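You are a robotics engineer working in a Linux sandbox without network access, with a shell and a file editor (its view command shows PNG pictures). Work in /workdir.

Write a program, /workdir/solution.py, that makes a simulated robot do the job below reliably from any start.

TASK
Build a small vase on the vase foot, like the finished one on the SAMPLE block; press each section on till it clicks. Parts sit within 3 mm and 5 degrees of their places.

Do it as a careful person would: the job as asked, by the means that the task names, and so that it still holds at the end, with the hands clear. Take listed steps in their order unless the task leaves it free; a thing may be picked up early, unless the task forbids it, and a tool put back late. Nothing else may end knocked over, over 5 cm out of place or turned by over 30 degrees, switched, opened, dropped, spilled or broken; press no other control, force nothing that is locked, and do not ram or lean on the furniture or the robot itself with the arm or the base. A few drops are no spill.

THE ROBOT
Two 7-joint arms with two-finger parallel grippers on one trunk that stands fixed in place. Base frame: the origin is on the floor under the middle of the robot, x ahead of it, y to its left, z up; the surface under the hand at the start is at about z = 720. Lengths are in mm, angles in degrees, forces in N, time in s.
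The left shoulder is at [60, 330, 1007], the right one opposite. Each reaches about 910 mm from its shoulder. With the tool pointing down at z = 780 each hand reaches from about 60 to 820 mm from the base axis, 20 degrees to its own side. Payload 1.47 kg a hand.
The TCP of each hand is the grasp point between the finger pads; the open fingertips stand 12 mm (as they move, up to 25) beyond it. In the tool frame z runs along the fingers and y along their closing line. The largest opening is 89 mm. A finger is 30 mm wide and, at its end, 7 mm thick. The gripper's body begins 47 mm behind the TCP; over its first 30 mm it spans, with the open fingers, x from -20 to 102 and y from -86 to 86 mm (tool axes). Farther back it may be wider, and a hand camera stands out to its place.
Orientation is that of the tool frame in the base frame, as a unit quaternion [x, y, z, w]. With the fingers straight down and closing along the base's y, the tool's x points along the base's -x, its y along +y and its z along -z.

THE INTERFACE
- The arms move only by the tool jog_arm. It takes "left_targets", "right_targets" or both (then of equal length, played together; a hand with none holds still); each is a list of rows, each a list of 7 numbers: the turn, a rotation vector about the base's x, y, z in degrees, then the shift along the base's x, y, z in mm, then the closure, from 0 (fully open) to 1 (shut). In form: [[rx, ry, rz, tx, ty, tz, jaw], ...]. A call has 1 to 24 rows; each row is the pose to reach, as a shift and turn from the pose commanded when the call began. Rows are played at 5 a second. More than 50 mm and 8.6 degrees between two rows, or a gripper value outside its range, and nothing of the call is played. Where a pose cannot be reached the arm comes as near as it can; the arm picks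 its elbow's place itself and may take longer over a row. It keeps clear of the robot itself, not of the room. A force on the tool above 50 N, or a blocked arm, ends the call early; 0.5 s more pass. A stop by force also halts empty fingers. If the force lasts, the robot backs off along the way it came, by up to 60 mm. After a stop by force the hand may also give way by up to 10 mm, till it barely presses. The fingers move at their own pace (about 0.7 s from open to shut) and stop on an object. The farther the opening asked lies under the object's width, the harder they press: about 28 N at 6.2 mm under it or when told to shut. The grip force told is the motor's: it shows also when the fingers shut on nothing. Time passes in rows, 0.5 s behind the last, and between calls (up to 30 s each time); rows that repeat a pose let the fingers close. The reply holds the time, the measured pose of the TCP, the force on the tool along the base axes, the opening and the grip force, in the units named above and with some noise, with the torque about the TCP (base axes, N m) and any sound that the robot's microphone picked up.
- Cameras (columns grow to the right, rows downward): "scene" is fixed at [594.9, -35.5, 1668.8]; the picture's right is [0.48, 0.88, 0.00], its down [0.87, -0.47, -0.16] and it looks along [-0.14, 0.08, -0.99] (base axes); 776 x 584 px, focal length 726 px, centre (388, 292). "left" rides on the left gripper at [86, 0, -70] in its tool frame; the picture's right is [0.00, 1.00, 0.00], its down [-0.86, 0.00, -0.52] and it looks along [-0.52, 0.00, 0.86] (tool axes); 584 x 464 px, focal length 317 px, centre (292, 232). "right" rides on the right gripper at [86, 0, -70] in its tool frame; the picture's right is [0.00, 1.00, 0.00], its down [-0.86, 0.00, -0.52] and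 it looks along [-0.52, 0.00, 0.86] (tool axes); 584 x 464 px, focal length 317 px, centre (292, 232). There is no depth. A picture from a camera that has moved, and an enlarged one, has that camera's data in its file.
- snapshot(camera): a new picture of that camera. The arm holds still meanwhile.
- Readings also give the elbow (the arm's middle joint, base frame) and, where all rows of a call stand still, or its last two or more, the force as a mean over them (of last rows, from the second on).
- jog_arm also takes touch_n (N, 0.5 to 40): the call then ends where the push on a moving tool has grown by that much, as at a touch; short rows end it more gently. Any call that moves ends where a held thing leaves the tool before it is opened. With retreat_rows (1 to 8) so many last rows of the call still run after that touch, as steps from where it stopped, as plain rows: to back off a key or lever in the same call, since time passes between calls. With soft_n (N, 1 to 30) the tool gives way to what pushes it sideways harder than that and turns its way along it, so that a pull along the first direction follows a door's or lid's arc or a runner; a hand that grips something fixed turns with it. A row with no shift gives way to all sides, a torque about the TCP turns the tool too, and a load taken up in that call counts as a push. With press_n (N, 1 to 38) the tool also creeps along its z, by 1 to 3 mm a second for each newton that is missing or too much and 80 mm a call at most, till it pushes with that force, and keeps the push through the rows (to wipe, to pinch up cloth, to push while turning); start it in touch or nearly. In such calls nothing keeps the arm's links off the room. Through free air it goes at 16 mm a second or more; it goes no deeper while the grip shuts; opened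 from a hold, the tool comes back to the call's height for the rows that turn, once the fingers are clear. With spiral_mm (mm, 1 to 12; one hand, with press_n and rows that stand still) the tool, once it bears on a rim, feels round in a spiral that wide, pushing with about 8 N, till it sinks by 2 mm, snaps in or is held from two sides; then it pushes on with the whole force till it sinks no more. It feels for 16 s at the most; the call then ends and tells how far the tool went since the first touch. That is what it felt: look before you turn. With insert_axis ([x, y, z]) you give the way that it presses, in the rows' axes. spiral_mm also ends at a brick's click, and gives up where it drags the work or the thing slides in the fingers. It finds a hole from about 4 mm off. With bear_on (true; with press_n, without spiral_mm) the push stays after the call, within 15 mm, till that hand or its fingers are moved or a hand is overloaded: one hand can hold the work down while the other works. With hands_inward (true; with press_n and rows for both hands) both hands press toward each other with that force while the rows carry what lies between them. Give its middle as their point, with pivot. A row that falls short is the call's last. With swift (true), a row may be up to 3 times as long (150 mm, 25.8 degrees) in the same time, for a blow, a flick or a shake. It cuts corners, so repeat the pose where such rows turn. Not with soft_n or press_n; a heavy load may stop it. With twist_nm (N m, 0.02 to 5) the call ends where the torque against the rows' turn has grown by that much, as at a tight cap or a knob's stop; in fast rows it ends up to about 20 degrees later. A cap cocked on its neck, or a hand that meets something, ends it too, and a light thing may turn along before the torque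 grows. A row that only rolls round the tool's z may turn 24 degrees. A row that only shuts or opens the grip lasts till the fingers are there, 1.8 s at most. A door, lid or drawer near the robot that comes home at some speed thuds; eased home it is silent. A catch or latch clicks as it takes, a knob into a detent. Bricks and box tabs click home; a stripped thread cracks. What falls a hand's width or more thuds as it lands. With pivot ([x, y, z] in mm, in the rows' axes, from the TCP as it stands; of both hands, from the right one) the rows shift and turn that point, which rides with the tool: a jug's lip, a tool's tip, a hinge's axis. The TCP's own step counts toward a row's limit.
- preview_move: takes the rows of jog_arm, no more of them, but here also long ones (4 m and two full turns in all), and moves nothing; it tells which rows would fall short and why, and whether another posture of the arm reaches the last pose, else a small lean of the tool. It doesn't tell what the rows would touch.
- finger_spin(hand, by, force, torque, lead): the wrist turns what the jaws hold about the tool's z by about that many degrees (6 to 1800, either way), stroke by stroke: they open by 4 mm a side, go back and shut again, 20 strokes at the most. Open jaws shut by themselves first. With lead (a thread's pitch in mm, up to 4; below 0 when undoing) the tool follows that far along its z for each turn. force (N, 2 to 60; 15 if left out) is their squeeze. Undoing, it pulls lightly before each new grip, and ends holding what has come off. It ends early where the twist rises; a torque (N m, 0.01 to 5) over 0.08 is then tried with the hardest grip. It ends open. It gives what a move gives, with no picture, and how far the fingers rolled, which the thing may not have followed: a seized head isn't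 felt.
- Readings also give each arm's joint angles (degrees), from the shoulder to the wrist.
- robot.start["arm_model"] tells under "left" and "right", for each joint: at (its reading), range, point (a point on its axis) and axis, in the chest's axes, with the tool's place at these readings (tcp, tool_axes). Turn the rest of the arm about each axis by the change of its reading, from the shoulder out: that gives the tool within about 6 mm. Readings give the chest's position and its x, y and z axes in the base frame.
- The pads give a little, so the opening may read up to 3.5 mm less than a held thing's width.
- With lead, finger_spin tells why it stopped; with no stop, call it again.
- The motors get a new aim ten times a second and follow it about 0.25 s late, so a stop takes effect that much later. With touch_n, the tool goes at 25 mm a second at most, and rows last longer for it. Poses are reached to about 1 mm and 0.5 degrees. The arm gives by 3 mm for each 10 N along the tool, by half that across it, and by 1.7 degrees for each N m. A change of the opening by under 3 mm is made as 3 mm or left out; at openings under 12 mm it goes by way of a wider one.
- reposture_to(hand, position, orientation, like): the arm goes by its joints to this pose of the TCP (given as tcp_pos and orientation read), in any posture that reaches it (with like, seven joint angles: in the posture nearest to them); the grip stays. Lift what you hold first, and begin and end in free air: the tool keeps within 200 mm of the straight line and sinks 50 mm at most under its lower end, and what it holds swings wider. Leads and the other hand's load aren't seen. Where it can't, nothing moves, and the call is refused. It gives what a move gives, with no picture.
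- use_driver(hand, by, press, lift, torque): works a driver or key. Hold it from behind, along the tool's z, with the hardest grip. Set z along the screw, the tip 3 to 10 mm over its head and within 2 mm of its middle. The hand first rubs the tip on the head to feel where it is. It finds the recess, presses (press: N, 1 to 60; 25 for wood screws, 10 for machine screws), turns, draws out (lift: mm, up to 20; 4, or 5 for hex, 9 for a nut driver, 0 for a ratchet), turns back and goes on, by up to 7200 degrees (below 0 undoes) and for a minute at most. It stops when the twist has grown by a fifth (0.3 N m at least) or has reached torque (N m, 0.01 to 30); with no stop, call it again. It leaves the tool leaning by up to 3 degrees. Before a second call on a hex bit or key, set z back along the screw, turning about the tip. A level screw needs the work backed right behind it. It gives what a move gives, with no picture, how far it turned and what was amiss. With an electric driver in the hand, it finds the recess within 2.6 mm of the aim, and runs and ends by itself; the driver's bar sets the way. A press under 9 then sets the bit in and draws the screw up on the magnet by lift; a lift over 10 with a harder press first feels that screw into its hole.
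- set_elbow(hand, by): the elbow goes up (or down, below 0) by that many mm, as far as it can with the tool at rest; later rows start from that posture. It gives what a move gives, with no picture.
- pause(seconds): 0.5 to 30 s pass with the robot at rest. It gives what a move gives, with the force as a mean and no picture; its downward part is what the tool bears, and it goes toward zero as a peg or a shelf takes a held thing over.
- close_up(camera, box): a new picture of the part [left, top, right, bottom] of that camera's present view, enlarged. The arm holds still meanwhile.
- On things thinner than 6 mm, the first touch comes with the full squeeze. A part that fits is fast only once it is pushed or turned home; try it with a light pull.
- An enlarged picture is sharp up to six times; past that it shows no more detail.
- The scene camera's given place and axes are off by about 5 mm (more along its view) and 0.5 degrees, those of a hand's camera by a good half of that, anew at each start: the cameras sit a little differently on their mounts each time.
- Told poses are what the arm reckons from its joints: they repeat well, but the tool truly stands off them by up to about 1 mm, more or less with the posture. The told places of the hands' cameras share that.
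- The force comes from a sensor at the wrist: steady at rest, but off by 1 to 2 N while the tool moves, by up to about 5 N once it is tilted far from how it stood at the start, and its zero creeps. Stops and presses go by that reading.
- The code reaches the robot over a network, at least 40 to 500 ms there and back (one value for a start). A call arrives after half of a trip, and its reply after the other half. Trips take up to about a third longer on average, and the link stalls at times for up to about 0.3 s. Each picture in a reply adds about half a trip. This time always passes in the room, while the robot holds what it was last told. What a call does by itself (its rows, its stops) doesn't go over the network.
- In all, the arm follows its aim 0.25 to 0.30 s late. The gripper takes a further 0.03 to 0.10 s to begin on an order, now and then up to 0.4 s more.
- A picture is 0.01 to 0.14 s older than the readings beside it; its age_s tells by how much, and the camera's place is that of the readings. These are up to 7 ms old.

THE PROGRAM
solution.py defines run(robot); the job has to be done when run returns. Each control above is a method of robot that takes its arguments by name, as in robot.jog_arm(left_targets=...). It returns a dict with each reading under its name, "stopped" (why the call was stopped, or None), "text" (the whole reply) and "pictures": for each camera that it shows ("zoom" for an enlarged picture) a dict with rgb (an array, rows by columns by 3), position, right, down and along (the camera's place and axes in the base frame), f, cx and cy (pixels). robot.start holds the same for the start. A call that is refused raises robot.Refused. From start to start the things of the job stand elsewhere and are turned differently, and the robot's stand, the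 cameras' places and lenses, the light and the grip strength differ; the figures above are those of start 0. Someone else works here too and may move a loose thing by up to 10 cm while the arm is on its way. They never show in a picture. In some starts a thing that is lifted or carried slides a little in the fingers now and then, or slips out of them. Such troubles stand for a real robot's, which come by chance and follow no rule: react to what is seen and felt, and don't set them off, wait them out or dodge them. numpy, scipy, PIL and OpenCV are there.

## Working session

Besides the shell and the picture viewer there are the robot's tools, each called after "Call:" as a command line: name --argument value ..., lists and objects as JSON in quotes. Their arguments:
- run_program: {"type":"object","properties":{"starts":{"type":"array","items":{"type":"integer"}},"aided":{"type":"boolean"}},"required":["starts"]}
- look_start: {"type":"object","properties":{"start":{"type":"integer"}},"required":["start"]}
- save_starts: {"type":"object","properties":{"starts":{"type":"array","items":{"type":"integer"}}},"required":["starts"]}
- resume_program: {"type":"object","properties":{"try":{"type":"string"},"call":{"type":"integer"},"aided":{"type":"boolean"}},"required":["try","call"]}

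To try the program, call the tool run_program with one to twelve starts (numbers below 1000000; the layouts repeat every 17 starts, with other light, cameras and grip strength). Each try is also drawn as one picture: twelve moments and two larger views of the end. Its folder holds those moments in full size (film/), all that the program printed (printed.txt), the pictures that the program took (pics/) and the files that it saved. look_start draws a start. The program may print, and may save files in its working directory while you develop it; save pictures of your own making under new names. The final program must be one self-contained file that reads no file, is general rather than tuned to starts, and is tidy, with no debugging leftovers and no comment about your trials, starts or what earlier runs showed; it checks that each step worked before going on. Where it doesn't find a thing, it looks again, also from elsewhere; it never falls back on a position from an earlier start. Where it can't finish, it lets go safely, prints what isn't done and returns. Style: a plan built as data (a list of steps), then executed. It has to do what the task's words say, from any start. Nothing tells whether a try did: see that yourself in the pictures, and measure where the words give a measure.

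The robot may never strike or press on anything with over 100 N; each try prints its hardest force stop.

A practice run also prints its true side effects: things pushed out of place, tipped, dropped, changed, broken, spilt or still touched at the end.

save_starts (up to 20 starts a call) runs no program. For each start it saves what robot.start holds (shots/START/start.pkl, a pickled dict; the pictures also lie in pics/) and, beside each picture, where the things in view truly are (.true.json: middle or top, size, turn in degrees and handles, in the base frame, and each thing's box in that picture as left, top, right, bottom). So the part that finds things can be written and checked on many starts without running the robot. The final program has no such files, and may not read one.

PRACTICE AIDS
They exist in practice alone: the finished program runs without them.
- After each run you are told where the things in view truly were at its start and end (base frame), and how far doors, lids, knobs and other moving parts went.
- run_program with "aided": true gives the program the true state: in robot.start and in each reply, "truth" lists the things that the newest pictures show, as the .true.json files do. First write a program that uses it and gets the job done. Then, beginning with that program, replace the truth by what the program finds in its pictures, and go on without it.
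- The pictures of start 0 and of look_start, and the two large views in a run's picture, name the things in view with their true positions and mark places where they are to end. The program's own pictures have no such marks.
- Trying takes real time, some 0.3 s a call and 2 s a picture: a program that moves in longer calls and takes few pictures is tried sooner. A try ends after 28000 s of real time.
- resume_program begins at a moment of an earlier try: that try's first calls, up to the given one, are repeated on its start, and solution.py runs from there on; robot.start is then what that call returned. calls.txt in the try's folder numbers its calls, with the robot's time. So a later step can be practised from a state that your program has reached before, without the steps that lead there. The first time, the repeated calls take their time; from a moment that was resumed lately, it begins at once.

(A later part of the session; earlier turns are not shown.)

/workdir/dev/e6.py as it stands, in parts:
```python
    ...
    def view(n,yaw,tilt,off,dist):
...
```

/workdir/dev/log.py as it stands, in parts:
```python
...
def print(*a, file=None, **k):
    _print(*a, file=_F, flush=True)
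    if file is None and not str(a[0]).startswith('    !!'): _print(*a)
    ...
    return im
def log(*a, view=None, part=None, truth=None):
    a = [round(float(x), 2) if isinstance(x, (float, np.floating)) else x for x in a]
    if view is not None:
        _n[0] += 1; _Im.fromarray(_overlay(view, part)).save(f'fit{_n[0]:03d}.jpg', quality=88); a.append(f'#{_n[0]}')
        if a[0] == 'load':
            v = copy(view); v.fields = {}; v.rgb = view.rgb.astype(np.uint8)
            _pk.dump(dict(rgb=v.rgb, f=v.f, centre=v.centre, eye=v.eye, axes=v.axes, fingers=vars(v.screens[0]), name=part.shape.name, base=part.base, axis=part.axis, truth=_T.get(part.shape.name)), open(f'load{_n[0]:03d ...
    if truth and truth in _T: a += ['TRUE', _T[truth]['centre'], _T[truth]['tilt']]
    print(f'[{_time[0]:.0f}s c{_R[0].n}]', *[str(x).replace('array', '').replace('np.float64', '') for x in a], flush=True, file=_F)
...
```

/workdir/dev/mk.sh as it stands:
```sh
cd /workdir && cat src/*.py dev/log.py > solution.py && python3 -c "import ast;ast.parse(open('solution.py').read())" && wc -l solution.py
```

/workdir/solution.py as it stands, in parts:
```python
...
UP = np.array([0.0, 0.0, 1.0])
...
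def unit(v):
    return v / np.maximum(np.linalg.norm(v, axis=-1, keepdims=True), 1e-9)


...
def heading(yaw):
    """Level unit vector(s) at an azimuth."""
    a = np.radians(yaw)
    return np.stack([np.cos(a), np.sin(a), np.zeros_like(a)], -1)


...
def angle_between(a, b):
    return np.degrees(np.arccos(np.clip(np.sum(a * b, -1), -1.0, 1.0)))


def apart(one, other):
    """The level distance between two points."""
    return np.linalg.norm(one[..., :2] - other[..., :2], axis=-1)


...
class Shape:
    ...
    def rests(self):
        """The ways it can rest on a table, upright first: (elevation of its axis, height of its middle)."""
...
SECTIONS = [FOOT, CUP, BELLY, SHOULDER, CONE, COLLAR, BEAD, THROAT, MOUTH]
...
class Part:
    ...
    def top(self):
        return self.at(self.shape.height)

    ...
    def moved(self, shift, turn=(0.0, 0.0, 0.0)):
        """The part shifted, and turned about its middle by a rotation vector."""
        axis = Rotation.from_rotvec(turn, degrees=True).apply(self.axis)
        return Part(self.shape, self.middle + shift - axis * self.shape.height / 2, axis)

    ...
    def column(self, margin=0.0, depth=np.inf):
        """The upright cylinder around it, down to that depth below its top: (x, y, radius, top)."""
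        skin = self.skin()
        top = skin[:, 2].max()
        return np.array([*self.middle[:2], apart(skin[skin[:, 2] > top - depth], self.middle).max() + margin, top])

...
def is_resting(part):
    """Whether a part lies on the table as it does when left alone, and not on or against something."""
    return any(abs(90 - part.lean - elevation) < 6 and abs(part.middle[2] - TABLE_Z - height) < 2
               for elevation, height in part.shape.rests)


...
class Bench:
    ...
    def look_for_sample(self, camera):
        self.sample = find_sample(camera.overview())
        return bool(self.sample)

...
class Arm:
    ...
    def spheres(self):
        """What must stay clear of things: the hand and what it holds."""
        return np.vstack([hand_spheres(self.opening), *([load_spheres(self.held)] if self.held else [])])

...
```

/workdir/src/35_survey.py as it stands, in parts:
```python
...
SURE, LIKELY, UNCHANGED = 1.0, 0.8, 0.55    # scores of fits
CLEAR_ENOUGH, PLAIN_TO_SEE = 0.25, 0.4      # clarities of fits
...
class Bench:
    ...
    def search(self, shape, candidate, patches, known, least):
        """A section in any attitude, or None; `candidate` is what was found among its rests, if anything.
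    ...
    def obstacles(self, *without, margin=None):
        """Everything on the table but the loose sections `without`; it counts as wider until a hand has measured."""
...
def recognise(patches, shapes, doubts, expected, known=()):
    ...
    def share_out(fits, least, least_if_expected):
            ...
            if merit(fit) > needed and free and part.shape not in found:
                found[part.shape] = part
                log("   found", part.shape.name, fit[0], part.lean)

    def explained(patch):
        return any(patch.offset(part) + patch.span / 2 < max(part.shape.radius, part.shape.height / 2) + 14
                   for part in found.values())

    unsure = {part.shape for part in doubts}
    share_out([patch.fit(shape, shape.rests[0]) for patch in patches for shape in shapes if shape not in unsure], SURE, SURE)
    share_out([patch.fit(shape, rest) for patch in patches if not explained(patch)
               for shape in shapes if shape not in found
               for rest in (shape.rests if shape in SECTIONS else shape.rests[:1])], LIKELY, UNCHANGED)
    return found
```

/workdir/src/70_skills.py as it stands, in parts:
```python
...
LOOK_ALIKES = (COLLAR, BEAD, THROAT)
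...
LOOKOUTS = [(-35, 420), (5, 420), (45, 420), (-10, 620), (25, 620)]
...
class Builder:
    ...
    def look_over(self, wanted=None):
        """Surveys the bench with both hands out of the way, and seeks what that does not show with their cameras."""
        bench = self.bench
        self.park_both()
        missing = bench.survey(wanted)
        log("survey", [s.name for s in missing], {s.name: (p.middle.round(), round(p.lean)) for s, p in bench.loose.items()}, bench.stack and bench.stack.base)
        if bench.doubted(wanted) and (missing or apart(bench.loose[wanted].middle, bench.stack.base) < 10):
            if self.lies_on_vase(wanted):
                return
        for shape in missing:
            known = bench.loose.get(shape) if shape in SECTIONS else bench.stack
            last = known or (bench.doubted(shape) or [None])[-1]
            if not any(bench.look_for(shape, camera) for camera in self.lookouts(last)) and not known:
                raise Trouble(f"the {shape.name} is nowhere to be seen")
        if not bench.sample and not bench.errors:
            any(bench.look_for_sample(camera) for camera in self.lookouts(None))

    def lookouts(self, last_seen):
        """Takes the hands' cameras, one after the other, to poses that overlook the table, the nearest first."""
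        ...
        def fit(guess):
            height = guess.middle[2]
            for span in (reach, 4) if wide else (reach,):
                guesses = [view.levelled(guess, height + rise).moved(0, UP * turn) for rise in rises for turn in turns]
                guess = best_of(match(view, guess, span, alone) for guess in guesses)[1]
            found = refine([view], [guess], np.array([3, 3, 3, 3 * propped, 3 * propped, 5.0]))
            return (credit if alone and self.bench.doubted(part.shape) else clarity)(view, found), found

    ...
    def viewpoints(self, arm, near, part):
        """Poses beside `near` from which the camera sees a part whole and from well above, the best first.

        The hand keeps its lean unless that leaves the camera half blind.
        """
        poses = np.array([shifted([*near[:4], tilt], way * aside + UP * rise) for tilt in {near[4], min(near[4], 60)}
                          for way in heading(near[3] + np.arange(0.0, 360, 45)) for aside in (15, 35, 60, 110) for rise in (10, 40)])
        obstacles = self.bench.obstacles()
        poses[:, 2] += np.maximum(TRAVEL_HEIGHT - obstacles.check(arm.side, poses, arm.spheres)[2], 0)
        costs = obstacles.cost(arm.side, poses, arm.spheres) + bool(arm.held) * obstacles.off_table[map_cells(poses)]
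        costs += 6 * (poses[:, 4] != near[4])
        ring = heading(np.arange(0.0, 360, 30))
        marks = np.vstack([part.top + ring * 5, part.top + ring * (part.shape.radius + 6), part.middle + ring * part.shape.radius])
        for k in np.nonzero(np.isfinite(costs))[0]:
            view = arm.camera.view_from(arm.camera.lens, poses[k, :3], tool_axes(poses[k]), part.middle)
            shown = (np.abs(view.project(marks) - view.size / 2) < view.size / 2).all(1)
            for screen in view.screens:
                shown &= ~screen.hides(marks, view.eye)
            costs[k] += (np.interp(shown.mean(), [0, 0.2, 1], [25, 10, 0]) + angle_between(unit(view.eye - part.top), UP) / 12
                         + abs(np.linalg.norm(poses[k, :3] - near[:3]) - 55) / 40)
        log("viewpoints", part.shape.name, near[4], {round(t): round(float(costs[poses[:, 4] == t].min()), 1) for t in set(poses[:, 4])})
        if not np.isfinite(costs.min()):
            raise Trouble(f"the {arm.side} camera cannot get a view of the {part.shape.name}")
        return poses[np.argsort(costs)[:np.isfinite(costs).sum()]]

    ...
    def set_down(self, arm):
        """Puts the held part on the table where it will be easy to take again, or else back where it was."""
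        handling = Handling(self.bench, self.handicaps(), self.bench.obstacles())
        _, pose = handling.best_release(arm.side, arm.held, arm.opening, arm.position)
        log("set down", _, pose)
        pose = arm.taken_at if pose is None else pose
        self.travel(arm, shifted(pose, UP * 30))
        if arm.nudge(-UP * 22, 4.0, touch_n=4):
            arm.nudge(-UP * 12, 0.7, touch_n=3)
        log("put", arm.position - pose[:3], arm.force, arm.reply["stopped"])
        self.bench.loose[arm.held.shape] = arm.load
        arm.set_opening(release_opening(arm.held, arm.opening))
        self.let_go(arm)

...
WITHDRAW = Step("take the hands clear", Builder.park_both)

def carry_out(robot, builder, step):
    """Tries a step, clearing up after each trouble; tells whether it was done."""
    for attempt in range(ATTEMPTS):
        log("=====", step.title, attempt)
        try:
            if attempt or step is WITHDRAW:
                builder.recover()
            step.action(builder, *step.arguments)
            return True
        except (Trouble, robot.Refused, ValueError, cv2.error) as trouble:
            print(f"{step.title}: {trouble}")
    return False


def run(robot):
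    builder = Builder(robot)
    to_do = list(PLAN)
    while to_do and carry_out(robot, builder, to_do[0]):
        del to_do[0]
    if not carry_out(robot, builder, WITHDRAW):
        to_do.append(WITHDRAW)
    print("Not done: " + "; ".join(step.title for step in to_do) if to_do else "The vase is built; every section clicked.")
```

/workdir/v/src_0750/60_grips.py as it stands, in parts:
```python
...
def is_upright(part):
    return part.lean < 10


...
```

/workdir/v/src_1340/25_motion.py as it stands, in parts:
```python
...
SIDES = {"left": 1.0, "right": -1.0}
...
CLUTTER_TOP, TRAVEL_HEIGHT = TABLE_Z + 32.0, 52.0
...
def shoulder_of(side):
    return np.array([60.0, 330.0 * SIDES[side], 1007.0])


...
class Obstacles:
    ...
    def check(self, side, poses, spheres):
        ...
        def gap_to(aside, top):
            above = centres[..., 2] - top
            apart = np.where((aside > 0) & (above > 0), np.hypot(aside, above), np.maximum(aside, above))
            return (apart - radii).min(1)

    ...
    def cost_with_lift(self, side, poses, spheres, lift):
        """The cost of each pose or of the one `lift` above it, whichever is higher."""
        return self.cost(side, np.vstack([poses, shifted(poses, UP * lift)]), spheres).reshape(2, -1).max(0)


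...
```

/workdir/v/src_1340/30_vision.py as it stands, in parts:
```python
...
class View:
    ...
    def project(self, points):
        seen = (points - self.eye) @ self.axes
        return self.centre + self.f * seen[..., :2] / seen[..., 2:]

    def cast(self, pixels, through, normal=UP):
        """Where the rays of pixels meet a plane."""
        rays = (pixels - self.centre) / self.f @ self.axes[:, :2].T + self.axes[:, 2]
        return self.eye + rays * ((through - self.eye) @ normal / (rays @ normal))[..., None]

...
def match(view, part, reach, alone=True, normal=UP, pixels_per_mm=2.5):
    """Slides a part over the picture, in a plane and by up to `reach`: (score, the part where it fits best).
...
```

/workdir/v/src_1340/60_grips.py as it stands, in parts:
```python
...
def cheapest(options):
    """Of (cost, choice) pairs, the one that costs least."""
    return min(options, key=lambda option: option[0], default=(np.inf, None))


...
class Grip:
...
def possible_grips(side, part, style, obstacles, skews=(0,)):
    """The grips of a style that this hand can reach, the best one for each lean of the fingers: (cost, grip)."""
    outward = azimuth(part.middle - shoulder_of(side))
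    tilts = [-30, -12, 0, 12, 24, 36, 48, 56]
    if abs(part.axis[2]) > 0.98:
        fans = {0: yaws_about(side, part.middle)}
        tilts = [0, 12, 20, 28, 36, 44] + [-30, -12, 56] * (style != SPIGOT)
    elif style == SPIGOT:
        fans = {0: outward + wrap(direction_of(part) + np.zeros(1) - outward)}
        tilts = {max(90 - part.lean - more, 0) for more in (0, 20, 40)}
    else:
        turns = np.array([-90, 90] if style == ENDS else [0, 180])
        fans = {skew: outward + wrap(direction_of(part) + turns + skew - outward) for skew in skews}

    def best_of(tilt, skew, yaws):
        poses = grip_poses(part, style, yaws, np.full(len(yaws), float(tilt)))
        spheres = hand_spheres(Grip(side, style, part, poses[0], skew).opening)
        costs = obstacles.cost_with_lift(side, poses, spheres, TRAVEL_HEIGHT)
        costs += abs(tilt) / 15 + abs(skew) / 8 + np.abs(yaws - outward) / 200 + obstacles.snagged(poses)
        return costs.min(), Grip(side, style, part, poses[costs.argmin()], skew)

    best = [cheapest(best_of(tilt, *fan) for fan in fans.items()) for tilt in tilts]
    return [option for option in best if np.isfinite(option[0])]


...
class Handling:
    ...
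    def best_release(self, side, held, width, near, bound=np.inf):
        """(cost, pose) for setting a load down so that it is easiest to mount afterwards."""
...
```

```bash
cd /workdir; for d in runs/028_start*; do echo "### $d"; grep -E "viewpoints .* [6-9][0-9]\.|viewpoints .* 1[0-9][0-9]\.|mount|entered|not where|INJECT|harness|out of reach" $d/log.txt | grep -vE "entered [5-9]\." | cut -c1-170; grep " head " $d/log.txt | awk '{printf "%s ", $NF}'; echo; done
```

```text
### runs/028_start81
[56s c32] mount [ 2.21 -2.4   0.14  0.14  0.   -0.12] [ 511.28 -208.75  720.04] [0.34 0.18 0.17 0.34 0.05 0.17 0.29 0.1 ] TRUE [511.0, -209.0, 736.0] 0
[158s c95] mount [-1.99  0.73  2.72 -0.1  -0.13 -0.15] [ 327.28 -197.23  720.04] [0.44 0.35 0.14 0.13 0.25 0.24 0.1 ] TRUE [327.0, -197.0, 736.0] 0
[315s c190] INJECT [558.13  95.27 819.67] 85.3
put on the neck cone: the neck cone is not where it seemed to be
put on the neck cone: the neck cone is not where it seemed to be
[505s c238] viewpoints shoulder ring 103.88 {60: 10.9, 104: 15.9}
[669s c333] viewpoints neck bead 86.4 {60: 8.9, 86: 7.3}
0.56 0.53 0.56 0.54 0.48 0.55 0.53 0.53 0.49 0.56 0.53 0.56 0.55 0.57 0.55 
### runs/028_start82
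[62s c33] mount [ 1.28 -1.4  -1.65 -0.04  0.02 -0.02] [549.92 -79.81 719.89] [0.23 0.11 0.39 0.12 0.51 0.17 0.57 0.03] TRUE [550.0, -80.0, 736.0] 0
[271s c156] harness the left hand stopped short: out of reach
put on the neck cone: the neck cone is not where it seemed to be
[362s c198] mount [-0.19 -4.09  2.23  0.09  0.14  0.02] [608.27  75.81 793.03] [0.76 0.12 0.15 0.24 0.13 0.17 0.35 0.14] TRUE [609.0, 76.0, 809.0] 0
[567s c308] viewpoints neck bead 87.04 {60: 9.1, 87: 6.4}
[637s c345] entered 1.04 [ 0.21 -0.36 -3.54] [0.2 0.6 1. ] True None
[640s c346] entered 2.13 [ 0.71 -0.36 -4.64] [0.4 0.2 0. ] True None
0.48 0.51 0.53 0.56 0.55 0.57 0.54 0.57 0.5 0.48 0.47 0.46 0.48 0.44 0.5 0.44 
### runs/028_start83
[57s c33] mount [1.87 1.27 4.98 0.04 0.2  0.15] [ 384.12 -123.08  720.  ] [0.16 0.04 0.28 0.54 0.14 0.2  0.22 0.13] TRUE [384.0, -123.0, 736.0] 0
[240s c140] mount [ 1.6   3.02  0.78 -0.12  0.03  0.02] [ 585.07 -121.68  769.15] [0.24 0.27 0.09 0.12 0.26 0.19 0.16 0.18] TRUE [585.0, -122.0, 785.0] 0
[330s c194] INJECT [512.3    1.69 761.66] 72.4
[488s c288] entered 0.49 [-0.07  0.37 -2.98] [-0.1 -0.5  0. ] True None
[595s c333] viewpoints neck bead 86.48 {60: 9.7, 86: 6.6}
[656s c371] entered 0.73 [-0.04  0.97 -3.23] [-0.1 -0.1  0.8] True None
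[658s c372] entered 1.62 [ 0.26  0.77 -4.13] [0.2 0.1 0.2] True None
0.57 0.55 0.54 0.56 0.57 0.54 0.57 0.54 0.45 0.56 0.5 0.56 0.52 0.46 0.53 0.45 
### runs/028_start84
[58s c32] mount [ 0.22  1.8   1.6  -0.03 -0.03 -0.01] [564.49 -98.15 720.05] [0.27 0.1  0.17 0.32 0.38 0.03 0.22 0.21] TRUE [564.0, -98.0, 736.0] 0
[258s c159] INJECT [558.01 -13.55 762.09] 85.01
[304s c179] viewpoints shoulder ring 105.11 {105: 15.9, 60: 12.2}
[469s c274] viewpoints neck bead 87.01 {60: 10.1, 87: 7.6}
[538s c313] viewpoints fluted mouth 90.0 {90: 4.5, 60: 7.4}
0.49 0.53 0.57 0.55 0.54 0.57 0.57 0.52 
### runs/028_start85
[68s c32] mount [ 1.39  2.28  0.38  0.06  0.   -0.15] [ 443.29 -189.78  720.1 ] [0.15 0.44 0.26 0.27 0.39 0.37 0.06 0.42] TRUE [443.0, -190.0, 736.0] 0
put on the neck cone: the neck cone is not where it seemed to be
[534s c270] mount [-1.17 -1.02  0.01  0.04  0.07  0.02] [554.63 -65.43 867.35] [0.21 0.1  0.2  0.25 0.09 0.64 0.19 0.24] TRUE [554.0, -65.0, 880.0] 0
[633s c305] viewpoints neck bead 87.08 {60: 9.3, 87: 6.6}
0.54 0.56 0.52 0.55 0.57 0.59 0.56 0.59 0.56 0.53 0.57 0.46 0.42 0.5 0.52 0.47 
### runs/028_start87
[69s c34] mount [-1.32  2.07 -1.35 -0.19  0.02  0.09] [ 581.85 -159.54  720.22] [0.71 0.41 0.3  0.4  0.27 0.26 0.44 0.79] TRUE [583.0, -160.0, 736.0] 0
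[250s c124] entered 0.99 [ 0.54  0.1  -3.49] [0.2 0.3 0.1] True None
[369s c189] INJECT [ 669.41 -135.12  804.58] 73.13
[530s c264] viewpoints neck cone 96.8 {97: 9.7, 60: 10.5}
[543s c272] entered -0.72 [ 0.57  0.43 -1.8 ] [0.1 0.1 0.5] True None
[545s c273] entered -0.76 [ 0.57  0.53 -1.8 ] [0.  0.1 0.6] True None
[547s c274] viewpoints neck cone 93.3 {60: 10.7, 93: 9.1}
[558s c282] entered -1.03 [-0.15 -0.31 -1.46] [ 0.2 -0.1  1.1] True None
[560s c283] entered -1.03 [-0.05 -0.21 -1.46] [-0.5  0.   1.1] True None
[561s c284] viewpoints neck cone 93.64 {60: 10.7, 94: 9.1}
[572s c292] entered -0.3 [-0.08  0.88 -2.15] [-0.1 -0.3  1.5] True None
[574s c293] entered -0.3 [-0.08  1.08 -2.15] [-0.4  0.   1.2] True None
[576s c294] viewpoints neck cone 93.74 {60: 10.7, 94: 9.1}
[659s c336] mount [-0.5  -0.04 -1.76 -0.06  0.02 -0.02] [485.15 -60.53 849.81] [0.41 0.31 0.32 0.11 0.12 0.08 0.34 0.29] TRUE [485.0, -61.0, 863.0] 0
[768s c386] viewpoints neck bead 91.81 {92: 7.2, 60: 9.3}
0.55 0.53 0.59 0.5 0.53 0.54 0.49 0.53 0.44 0.45 0.46 0.51 0.47 0.51 0.48 0.46 
```

```bash
cd /workdir && for s in 81 82 85; do echo "### $s"; grep -B7 "is not where it seemed" runs/028_start$s/log.txt | grep -vE "found |survey" | cut -c1-230; done; sed -n '/put on the neck collar 1/,/press home the neck collar/p' runs/028_start87/log.txt | grep -vE "found |survey" | cut -c1-200
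```

```text
### 81
[330s c202]    search neck cone [((0.34), ([617., 188., 737.]), 100)]
[330s c202] choose inf None 4.89 ('left', 'girth', ([641.08, 186.6 , 749.26,  16.37,   0.  ]), None, None)
[330s c202] viewpoints neck cone 0.0 {0: 2.2}
[371s c204] sight neck cone [630.09 183.38 721.93] [-10.99  -3.23 -18.28] 0.19 [] cover 0.85 #36
put on the neck cone: the neck cone is not where it seemed to be
--
[377s c212]    search neck cone [((0.29), ([617., 188., 737.]), 100)]
[377s c212] choose inf None 5.88 ('left', 'girth', ([641.15, 186.73, 749.26,  16.36,   0.  ]), None, None)
[377s c212] viewpoints neck cone 0.0 {0: 2.2}
[419s c214] sight neck cone [632.87 179.87 731.34] [-8.28 -6.87 -8.88] 0.18 [] cover 0.8 #37
put on the neck cone: the neck cone is not where it seemed to be
### 82
[293s c170] choose 1.0 ('left', ([466.85,  20.5 , 778.44, -37.26,   0.  ])) -1.5 None
[293s c170] viewpoints neck cone 0.0 {0: 1.3}
[305s c172] sight neck cone [472.31  29.33 719.98] [ 5.46  8.83 -0.02] 0.01 [] cover 0.0 #29
put on the neck cone: the neck cone is not where it seemed to be
### 85
[276s c147] choose 1.64 ('left', ([759.14,  56.51, 782.39, -21.36,  20.  ])) -0.86 None
[276s c147] viewpoints neck cone 20.0 {20: 0.7}
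[289s c149] sight neck cone [759.36  55.57 721.39] [ 1.52 -1.46  1.39] 0.57 [] cover 0.62 #27
[291s c151] sight neck cone [759.47  55.47 720.02] [ 0.25 -0.13  0.02] 0.01 [] cover 0.0 #28
put on the neck cone: the neck cone is not where it seemed to be
[479s c243] ===== put on the neck collar 1
[479s c243] recover 0.0 [ 568.8 -279.1  814.6] [ 568.98 -279.26  771.01]
[489s c249]    stack 0.99
[489s c255]    search neck collar [((0.53), ([ 566., -258.,  730.]), 97), ((0.45), ([ 566., -258.,  730.]), 97)]
[489s c255] choose 5.41 ('right', ([ 564.46, -240.2 ,  745.85,   96.98,    0.  ])) 2.91 None
[489s c255] viewpoints neck collar 0.0 {0: 1.5}
[519s c258] sight neck collar [ 568.13 -274.21  732.8 ] [-0.46 -0.22  0.95] 0.46 [0.4  0.28] cover 0.73 #39
[521s c260] sight neck collar [ 568.54 -274.35  732.14] [0.42 0.27 0.3 ] 0.43 [] cover 0.72 #40
[521s c260] both [ 565.94 -249.22  728.98] [ 0.09  0.02 -0.01] [-0.1   0.99 -0.12] 0.41 0.43 edges 320.05 TRUE [568.0, -262.0, 730.0] 97
[527s c262] down [-0.06 -0.1  -0.23] [0.6 0.6 0.1] None
[528s c263] grip 13.5 14.48 [-0.06 -0.1  -0.13] [0.8 0.7 0.3] 28.1
[530s c264] yaw 137.45 [496.61 -72.76 901.66 137.45  96.8 ]
[530s c264] viewpoints neck cone 96.8 {97: 9.7, 60: 10.5}
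[534s c266] load [-3.1  -0.06  1.  ] [ 0.01  0.   -0.06] 0.05 [(0.58)] 13.3 #41 TRUE [487.0, -170.0, 888.0] 4
[534s c267] sight neck cone [484.94 -60.79 721.52] [ 1.47 -0.06  1.52] 0.58 [] cover 0.69 #42
[538s c269] load [0.02 0.01 0.03] [-0.  0.  0.] 0.56 [(0.56)] 13.3 #43 TRUE [484.0, -59.0, 881.0] 1
[538s c270] sight neck cone [484.45 -60.32 720.1 ] [ 0.15 -0.79  0.1 ] 0.42 [] cover 0.88 #44
[538s c270] both [484.73 -60.57 858.3 ] [ 0.02 -0.43 -0.19] [ 0.01 -0.    1.  ] 0.32 0.42 edges 120.47 TRUE [485.0, -61.0, 837.0] 0
[541s c271] over [-0.23 -0.07  0.3 ] [-3. -1. -3.] [ -16.2   65.9   35.    73.3   39.4  108.3 -128.1]
[543s c272] entered -0.72 [ 0.57  0.43 -1.8 ] [0.1 0.1 0.5] True None
[545s c273] entered -0.76 [ 0.57  0.53 -1.8 ] [0.  0.1 0.6] True None
[547s c274] viewpoints neck cone 93.3 {60: 10.7, 93: 9.1}
[549s c276] load [-0.07  0.03 -0.04] [-0.  0.  0.] 0.57 [(0.58)] 13.3 #45 TRUE [489.0, -170.0, 891.0] 0
[549s c277] sight neck cone [484.75 -60.86 721.69] [ 0.45 -1.33  1.69] 0.59 [] cover 0.68 #46
[552s c279] load [ 0.06  0.   -0.1 ] [-0.  0.  0.] 0.56 [(0.56)] 13.3 #47 TRUE [484.0, -59.0, 881.0] 1
[552s c280] sight neck cone [484.23 -60.37 719.89] [ 0.11 -0.88 -0.11] 0.44 [] cover 0.88 #48
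[552s c280] both [484.53 -60.66 858.15] [ 0.1  -0.7  -0.35] [ 0. -0.  1.] 0.24 0.44 edges 116.37 TRUE [485.0, -61.0, 837.0] 0
[556s c281] over [-0.25 -0.51 -0.16] [-3.1 -1.  -2.9] [ -16.8   66.6   36.2   73.1   38.4  108.2 -127.1]
[558s c282] entered -1.03 [-0.15 -0.31 -1.46] [ 0.2 -0.1  1.1] True None
[560s c283] entered -1.03 [-0.05 -0.21 -1.46] [-0.5  0.   1.1] True None
[561s c284] viewpoints neck cone 93.64 {60: 10.7, 94: 9.1}
[563s c286] load [-0.07 -0.02  0.06] [ 0.  0. -0.] 0.58 [(0.58)] 13.3 #49 TRUE [488.0, -169.0, 890.0] 0
[563s c287] sight neck cone [484.86 -61.07 721.38] [ 0.74 -1.58  1.38] 0.58 [] cover 0.68 #50
[567s c289] load [ 0.04  0.02 -0.12] [-0.  0.  0.] 0.56 [(0.56)] 13.3 #51 TRUE [484.0, -60.0, 881.0] 1
[567s c290] sight neck cone [484.01 -60.3  720.18] [-0.31 -0.29  0.18] 0.44 [] cover 0.88 #52
[567s c290] both [484.35 -60.63 858.53] [-0.21 -0.16  0.03] [ 0. -0.  1.] 0.47 0.44 edges 117.03 TRUE [485.0, -61.0, 837.0] 0
[570s c291] over [-0.28  0.78  0.25] [-3.1 -0.7 -3. ] [ -17.8   66.6   37.5   74.1   37.9  106.9 -127.1]
[572s c292] entered -0.3 [-0.08  0.88 -2.15] [-0.1 -0.3  1.5] True None
[574s c293] entered -0.3 [-0.08  1.08 -2.15] [-0.4  0.   1.2] True None
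[576s c294] viewpoints neck cone 93.74 {60: 10.7, 94: 9.1}
[578s c296] load [-0.08  0.01 -0.01] [-0.  0.  0.] 0.58 [(0.58)] 13.3 #53 TRUE [488.0, -170.0, 891.0] 1
[578s c297] sight neck cone [485.05 -60.86 721.35] [ 0.73 -0.84  1.35] 0.58 [] cover 0.7 #54
[581s c299] load [ 0.1  -0.02 -0.16] [-0.  0.  0.] 0.56 [(0.56)] 13.3 #55 TRUE [484.0, -60.0, 882.0] 1
[581s c300] sight neck cone [484.34 -60.41 720.06] [-0.14 -0.59  0.06] 0.4 [] cover 0.89 #56
[581s c300] both [484.7  -60.76 858.44] [-0.16 -0.3  -0.06] [ 0. -0.  1.] 0.39 0.4 edges 124.37 TRUE [485.0, -61.0, 837.0] 0
[584s c301] over [ 0.12 -0.66 -0.13] [-3.3 -1.1 -3.1] [ -18.7   67.5   38.7   73.9   37.1  106.8 -126.7]
[589s c302] entered 6.02 [ 0.12 -0.66 -8.53] [ 0.4 -0.1  1.3] True None
[589s c302] ===== press home the neck collar 0
```

```bash
cd /workdir && sed -n '/INJECT/,/press home the neck cone/p' runs/028_start81/log.txt | grep -vE "found |survey" | cut -c1-200 | head -40; python3 -c "
from PIL import Image
ims=[Image.open(f'runs/028_start81/fit{n:03d}.jpg').resize((584,464)) for n in (36,37,38)]
W=Image.new('RGB',(584*3,464))
for i,im in enumerate(ims): W.paste(im,(584*(i%3),464*(i//3)))
W.save('v/m1.jpg')"
```

```text
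[315s c190] INJECT [558.13  95.27 819.67] 85.3
[330s c197]    stack 1.14
[330s c202]    search neck cone [((0.34), ([617., 188., 737.]), 100)]
[330s c202] choose inf None 4.89 ('left', 'girth', ([641.08, 186.6 , 749.26,  16.37,   0.  ]), None, None)
[330s c202] viewpoints neck cone 0.0 {0: 2.2}
[371s c204] sight neck cone [630.09 183.38 721.93] [-10.99  -3.23 -18.28] 0.19 [] cover 0.85 #36
put on the neck cone: the neck cone is not where it seemed to be
[371s c204] ===== put on the neck cone 1
[377s c207]    stack 1.14
[377s c212]    search neck cone [((0.29), ([617., 188., 737.]), 100)]
[377s c212] choose inf None 5.88 ('left', 'girth', ([641.15, 186.73, 749.26,  16.36,   0.  ]), None, None)
[377s c212] viewpoints neck cone 0.0 {0: 2.2}
[419s c214] sight neck cone [632.87 179.87 731.34] [-8.28 -6.87 -8.88] 0.18 [] cover 0.8 #37
put on the neck cone: the neck cone is not where it seemed to be
[419s c214] ===== put on the neck cone 2
[424s c217]    stack 1.14
[424s c222]    search neck cone [((0.24), ([617., 188., 737.]), 100)]
[424s c222] viewpoints neck cone 0.0 {0: 1.2}
[466s c224] sight neck cone [ 591.44 -147.98  817.56] [-0.51  0.36  0.56] 0.24 [] cover 0.95 #38
[468s c225] lookout right [ 621.91  -67.98 1080.     25.     25.  ]
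[468s c228]    search neck cone [((0.55), ([629., 179., 735.]), 105), ((0.47), ([629., 179., 735.]), 105)]
[468s c228] choose 20.52 ('left', ([645.39, 155.01, 747.17, -56.31,   0.  ])) 18.02 None
[468s c228] viewpoints neck cone 0.0 {0: 1.2}
[495s c232] sight neck cone [619.   195.36 739.37] [ 0.47  0.07 -0.45] 0.49 [] cover 0.81 #39
[496s c234] sight neck cone [618.37 195.46 738.91] [-0.87  0.21 -0.91] 0.46 [] cover 0.81 #40
[496s c234] both [640.36 162.66 728.84] [-0.13 -0.03  0.05] [ 0.54 -0.81 -0.25] 0.41 0.46 edges 334.62 TRUE [630.0, 179.0, 734.0] 104
[502s c236] down [ 0.16 -0.35 -0.02] [-0.2  0.   0.3] None
[504s c237] grip 14.5 15.14 [ 0.16 -0.35  0.08] [-0.3 -0.2 -0.1] 28.3
[505s c238] yaw 18.04 [ 572.62 -154.62  882.13   18.04  103.88]
[505s c238] viewpoints shoulder ring 103.88 {60: 10.9, 104: 15.9}
[511s c240] load [ 0.05  0.   -0.13] [ 0.  0. -0.] 0.45 [(0.52)] 14.5 #41 TRUE [512.0, -174.0, 860.0] 44
[511s c241] sight shoulder ring [ 590.99 -148.51  719.99] [-0.96 -0.17 -0.01] 0.44 [] cover 0.76 #42
[514s c243] load [-0.05 -0.04 -0.06] [-0. -0.  0.] 0.47 [(0.48)] 14.5 #43 TRUE [592.0, -148.0, 857.0] 0
[514s c244] sight shoulder ring [ 591.56 -148.51  719.8 ] [ 0.56 -0.01 -0.2 ] 0.5 [] cover 0.53 #44
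[514s c244] both [ 591.09 -148.69  825.32] [ 0.24 -0.16  0.14] [-0.  0.  1.] 0.39 0.5 edges 81.0 TRUE [591.0, -148.0, 809.0] 0
[516s c245] over [-0.08 -0.19 -0.61] [-0.3  0.2 -0.5] [ 70.2  67.4 -10.8  71.3 -96.9  89.  139.5]
[520s c246] entered 6.89 [ 0.22  0.41 -9.41] [-0.1 -0.1  1.4] True None
[520s c246] ===== press home the neck cone 0
```

View /workdir/v/m1.jpg

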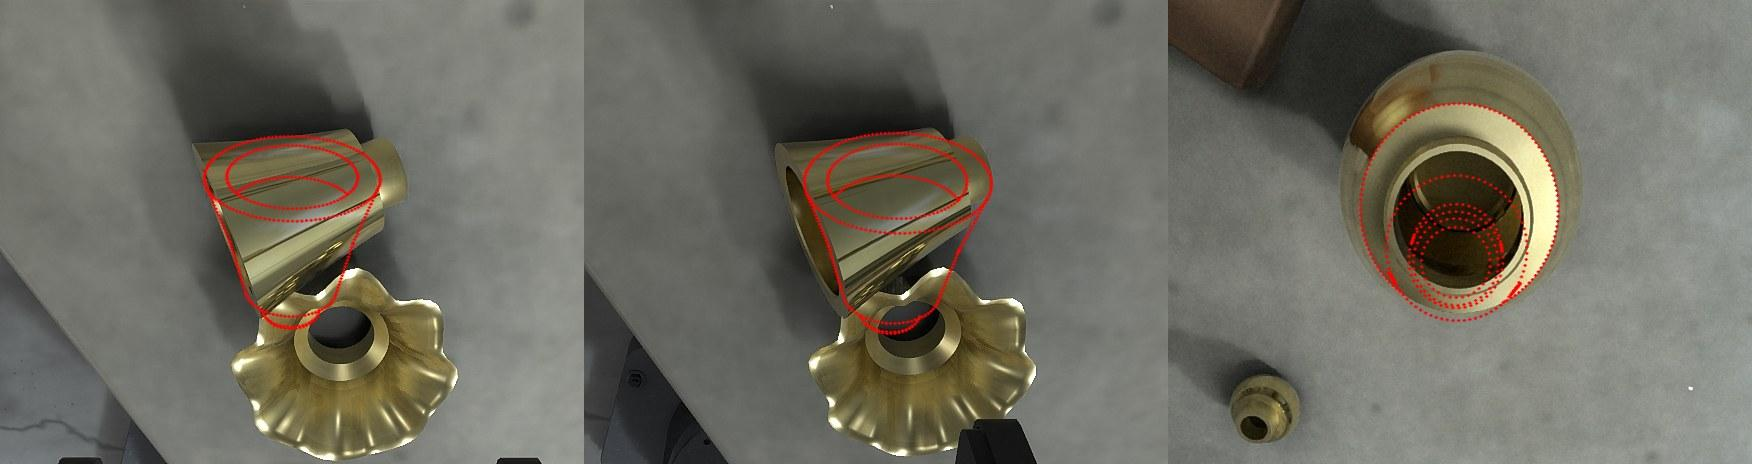

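```bash
cd /workdir && cp -r src v/src_1440 && python3 - <<'E'
def sub(p, pairs):
    s=open(p).read()
    for a,b in pairs:
        assert s.count(a)==1,(p,a,s.count(a))
        s=s.replace(a,b)
    open(p,'w').write(s)
sub('src/25_motion.py',[
('''            apart = np.where((aside > 0) & (above > 0), np.hypot(aside, above), np.maximum(aside, above))
            return (apart - radii).min(1)''','''            distance = np.where((aside > 0) & (above > 0), np.hypot(aside, above), np.maximum(aside, above))
            return (distance - radii).min(1)'''),
])
sub('src/60_grips.py',[
('    def best_of(tilt, skew, yaws):','    def best_in_fan(tilt, skew, yaws):'),
('cheapest(best_of(tilt, *fan)','cheapest(best_in_fan(tilt, *fan)'),
])
sub('src/70_skills.py',[
('''            any(bench.look_for_sample(camera) for camera in self.lookouts(None))
''','''            for camera in self.lookouts(None):
                if bench.look_for_sample(camera):
                    break
'''),
('''        _, pose = handling.best_release(arm.side, arm.held, arm.opening, arm.position)
        log("set down", _, pose)
''','''        pose = handling.best_release(arm.side, arm.held, arm.opening, arm.position)[1]
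        log("set down", pose)
'''),
('''def carry_out(robot, builder, step):
    """Tries a step, clearing up after each trouble; tells whether it was done."""''','''def carry_out(builder, step):
    """Tries a step; whatever goes wrong, the hands are emptied before the next attempt.  Tells whether it was done."""'''),
('''        except (Trouble, robot.Refused, ValueError, cv2.error) as trouble:
''','''        except Exception as trouble:
            log("EXC", trouble=trouble)
'''),
('carry_out(robot, builder, to_do[0])','carry_out(builder, to_do[0])'),
('carry_out(robot, builder, WITHDRAW)','carry_out(builder, WITHDRAW)'),
])
sub('dev/log.py',[
('def log(*a, view=None, part=None, truth=None):\n','''def log(*a, view=None, part=None, truth=None, trouble=None):
    if trouble is not None:
        if isinstance(trouble, Trouble): return
        if 'FLOOR' in str(trouble): raise trouble
        import traceback; a = (*a, traceback.format_exc())
'''),
])
E
cat > dev/final.py <<'E'
import ast, glob
s=''.join(open(p).read() for p in sorted(glob.glob('/workdir/src/*.py')))
drop=set()
for n in ast.walk(ast.parse(s)):
    if isinstance(n,ast.Expr) and isinstance(n.value,ast.Call) and getattr(n.value.func,'id','')=='log':
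        drop|=set(range(n.lineno,n.end_lineno+1))
out=''.join(l for k,l in enumerate(s.splitlines(True),1) if k not in drop)
ast.parse(out); open('/workdir/solution.py','w').write(out); print(len(out.splitlines()),'lines')
E
python3 dev/final.py; python3 -m pyflakes solution.py 2>&1 | head; awk 'length>120{print FILENAME": "FNR": "length}' solution.py | wc -l; awk 'length>120{print FNR": "$0}' solution.py
```

```text
2078 lines
python3.13: No module named pyflakes
16
454:         cost = 3 * strain ** 2 + strain + (np.clip(25 - gap, 0, 25) / 12) ** 2 + np.interp(gap, [-4.5, 0, 3], [20, 5, 0])
707:     return score, part.moved(view.cast(view.project(anchor) + (np.array(best) - room) / shrink, anchor, normal) - anchor)
778:         for _, part in sorted((match(searched, guess, reach, True, UP, coarse) for guess in guesses), key=lambda fit: -fit[0]):
779:             if len(starts) < count and all(angle_between(part.axis, other.axis) > 20 or apart(part.middle, other.middle) > 6
1018:             found[wanted] = self.search(wanted, candidate, patches, [*found.values(), sample, stack or expected], CLEAR_ENOUGH)
1069:         return part.shape in self.loose and apart(part.middle, self.stack.base) < 8 and part.column()[3] < self.stack.top[2] + 14
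1139:     share_out([patch.fit(shape, shape.rests[0]) for patch in patches for shape in shapes if shape not in unsure], SURE, SURE)
1452:         if rest[0] > -89 and cost < best.get(rest, [np.inf])[0] and (height + spheres[:, :3] @ up - spheres[:, 3]).min() > -2:
1465:             costs = cost + obstacles.cost_with_lift(side, poses, spheres, TRAVEL_HEIGHT) + np.abs(yaws - yaws.mean()) / 200
1676:         poses = [(side, np.array([*(shoulder_of(side) + distance * heading(-way * bearing))[:2], 1080, -way * bearing, 25]))
1718:                   if alone and part.shape in LOOK_ALIKES and shape is not part.shape and shape in SECTIONS[self.bench.built:]]
1730:                           for way in heading(near[3] + np.arange(0.0, 360, 45)) for aside in (15, 35, 60, 110) for rise in (10, 40)])
1736:         marks = np.vstack([part.top + ring * 5, part.top + ring * (part.shape.radius + 6), part.middle + ring * part.shape.radius])
1742:             costs[k] += (np.interp(shown.mean(), [0, 0.2, 1], [25, 10, 0]) + angle_between(unit(view.eye - part.top), UP) / 12
1788:         upright = [part for part in (*self.bench.loose.values(), self.bench.stack) if is_upright(part) and is_resting(part)]
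2078:     print("Not done: " + "; ".join(step.title for step in to_do) if to_do else "The vase is built; every section clicked.")
```

```bash
cd /workdir && python3 - <<'E'
def sub(p, pairs):
    s=open(p).read()
    for a,b in pairs:
        assert s.count(a)==1,(p,a,s.count(a))
        s=s.replace(a,b)
    open(p,'w').write(s)
sub('src/25_motion.py',[
('''        cost = 3 * strain ** 2 + strain + (np.clip(25 - gap, 0, 25) / 12) ** 2 + np.interp(gap, [-4.5, 0, 3], [20, 5, 0])
        return np.where((strain < 1) & (gap > -4.5) & (height > -2), cost, np.inf)''',
'''        crowding = (np.clip(25 - gap, 0, 25) / 12) ** 2 + np.interp(gap, [-4.5, 0, 3], [20, 5, 0])
        return np.where((strain < 1) & (gap > -4.5) & (height > -2), 3 * strain ** 2 + strain + crowding, np.inf)'''),
])
sub('src/30_vision.py',[
('''    return score, part.moved(view.cast(view.project(anchor) + (np.array(best) - room) / shrink, anchor, normal) - anchor)''',
'''    slid = view.cast(view.project(anchor) + (np.array(best) - room) / shrink, anchor, normal)
    return score, part.moved(slid - anchor)'''),
('''        for _, part in sorted((match(searched, guess, reach, True, UP, coarse) for guess in guesses), key=lambda fit: -fit[0]):
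            if len(starts) < count and all(angle_between(part.axis, other.axis) > 20 or apart(part.middle, other.middle) > 6
                                           for other in starts):
''','''        fits = [match(searched, guess, reach, True, UP, coarse) for guess in guesses]
        for _, part in sorted(fits, key=lambda fit: -fit[0]):
            if len(starts) < count and all(angle_between(part.axis, other.axis) > 20
                                           or apart(part.middle, other.middle) > 6 for other in starts):
'''),
])
sub('src/35_survey.py',[
('''            found[wanted] = self.search(wanted, candidate, patches, [*found.values(), sample, stack or expected], CLEAR_ENOUGH)
''','''            known = [*found.values(), sample, stack or expected]
            found[wanted] = self.search(wanted, candidate, patches, known, CLEAR_ENOUGH)
'''),
('''        return part.shape in self.loose and apart(part.middle, self.stack.base) < 8 and part.column()[3] < self.stack.top[2] + 14
''','''        return (part.shape in self.loose and apart(part.middle, self.stack.base) < 8
                and part.column()[3] < self.stack.top[2] + 14)
'''),
('''    unsure = {part.shape for part in doubts}
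    share_out([patch.fit(shape, shape.rests[0]) for patch in patches for shape in shapes if shape not in unsure], SURE, SURE)
''','''    undoubted = [shape for shape in shapes if all(part.shape is not shape for part in doubts)]
    share_out([patch.fit(shape, shape.rests[0]) for patch in patches for shape in undoubted], SURE, SURE)
'''),
])
sub('src/60_grips.py',[
('''        if rest[0] > -89 and cost < best.get(rest, [np.inf])[0] and (height + spheres[:, :3] @ up - spheres[:, 3]).min() > -2:
''','''        hand_height = (height + spheres[:, :3] @ up - spheres[:, 3]).min()
        if rest[0] > -89 and hand_height > -2 and cost < best.get(rest, [np.inf])[0]:
'''),
('''            costs = cost + obstacles.cost_with_lift(side, poses, spheres, TRAVEL_HEIGHT) + np.abs(yaws - yaws.mean()) / 200
''','''            costs = cost + obstacles.cost_with_lift(side, poses, spheres, TRAVEL_HEIGHT)
            costs += np.abs(yaws - yaws.mean()) / 200
'''),
])
sub('src/70_skills.py',[
('''        poses = [(side, np.array([*(shoulder_of(side) + distance * heading(-way * bearing))[:2], 1080, -way * bearing, 25]))
                 for side, way in SIDES.items() for bearing, distance in LOOKOUTS]
''','''        poses = [(side, np.array([*(shoulder_of(side) + distance * heading(yaw))[:2], 1080, yaw, 25]))
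                 for side, way in SIDES.items() for yaw, distance in np.multiply(LOOKOUTS, [-way, 1])]
'''),
('''                  if alone and part.shape in LOOK_ALIKES and shape is not part.shape and shape in SECTIONS[self.bench.built:]]
''','''                  if alone and part.shape in LOOK_ALIKES and shape is not part.shape
                  and shape in SECTIONS[self.bench.built:]]
'''),
('''                          for way in heading(near[3] + np.arange(0.0, 360, 45)) for aside in (15, 35, 60, 110) for rise in (10, 40)])
''','''                          for way in heading(near[3] + np.arange(0.0, 360, 45))
                          for aside in (15, 35, 60, 110) for rise in (10, 40)])
'''),
('''        ring = heading(np.arange(0.0, 360, 30))
        marks = np.vstack([part.top + ring * 5, part.top + ring * (part.shape.radius + 6), part.middle + ring * part.shape.radius])
''','''        ring, radius = heading(np.arange(0.0, 360, 30)), part.shape.radius
        marks = np.vstack([part.top + ring * 5, part.top + ring * (radius + 6), part.middle + ring * radius])
'''),
('''            costs[k] += (np.interp(shown.mean(), [0, 0.2, 1], [25, 10, 0]) + angle_between(unit(view.eye - part.top), UP) / 12
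''','''            costs[k] += (np.interp(shown.mean(), [0, 0.2, 1], [25, 10, 0])
                         + angle_between(unit(view.eye - part.top), UP) / 12
'''),
('''        upright = [part for part in (*self.bench.loose.values(), self.bench.stack) if is_upright(part) and is_resting(part)]
''','''        upright = [part for part in (*self.bench.loose.values(), self.bench.stack)
                   if is_upright(part) and is_resting(part)]
'''),
('''    print("Not done: " + "; ".join(step.title for step in to_do) if to_do else "The vase is built; every section clicked.")''',
'''    if to_do:
        print("Not done: " + "; ".join(step.title for step in to_do))
    else:
        print("The vase is built; every section clicked.")'''),
])
E
python3 dev/final.py; awk 'length>120{print FNR": "$0}' solution.py
python3 - <<'E'
import ast,re,collections
s=open('/workdir/solution.py').read(); t=ast.parse(s)
loads=collections.Counter()
for n in ast.walk(t):
    if isinstance(n,ast.Name) and isinstance(n.ctx,ast.Load): loads[n.id]+=1
    if isinstance(n,ast.Attribute) and isinstance(n.ctx,ast.Load): loads[n.attr]+=1
for n in ast.walk(t):
    if isinstance(n,(ast.FunctionDef,ast.ClassDef)) and not loads[n.name] and not n.name.startswith('__'): print('unused def',n.name)
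    if isinstance(n,ast.Attribute) and isinstance(n.ctx,ast.Store) and not loads[n.attr]: print('unused attr',n.attr)
    if isinstance(n,(ast.Import,ast.ImportFrom)):
        for a in n.names:
            if not loads[a.asname or a.name]: print('unused import',a.name)
    if isinstance(n,ast.FunctionDef):
        L={m.id for m in ast.walk(n) if isinstance(m,ast.Name) and isinstance(m.ctx,ast.Load)}
        S={m.id for m in ast.walk(n) if isinstance(m,ast.Name) and isinstance(m.ctx,ast.Store)}|{a.arg for a in n.args.args}
        u=S-L-{'_','self'}
        if u: print(n.name,'unused',u)
for n in t.body:
    if isinstance(n,ast.Assign):
        for m in ast.walk(n):
            if isinstance(m,ast.Name) and isinstance(m.ctx,ast.Store) and not loads[m.id]: print('unused global',m.id)
E
grep -nE "open\(|truth|log\(|import os|pickle" solution.py
```

```text
2091 lines
unused def run
587:            red, green, blue = cv2.split(np.log(self.shrunk(shrink) + 0.5 * self.rgb.mean()))
606:        red, green, blue = cv2.split(np.log(cv2.GaussianBlur(self.rgb, (0, 0), 1.0) + 12))
939:    grey = np.log(cv2.GaussianBlur(view.rgb.mean(2), (0, 0), 1.0) + 8)
```

```bash
cd /workdir && cp solution.py v/final_a.py && cp -r src v/src_final_a && md5sum solution.py
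```

```text
13358ff58d322ef027d43a6805337b50  solution.py
```

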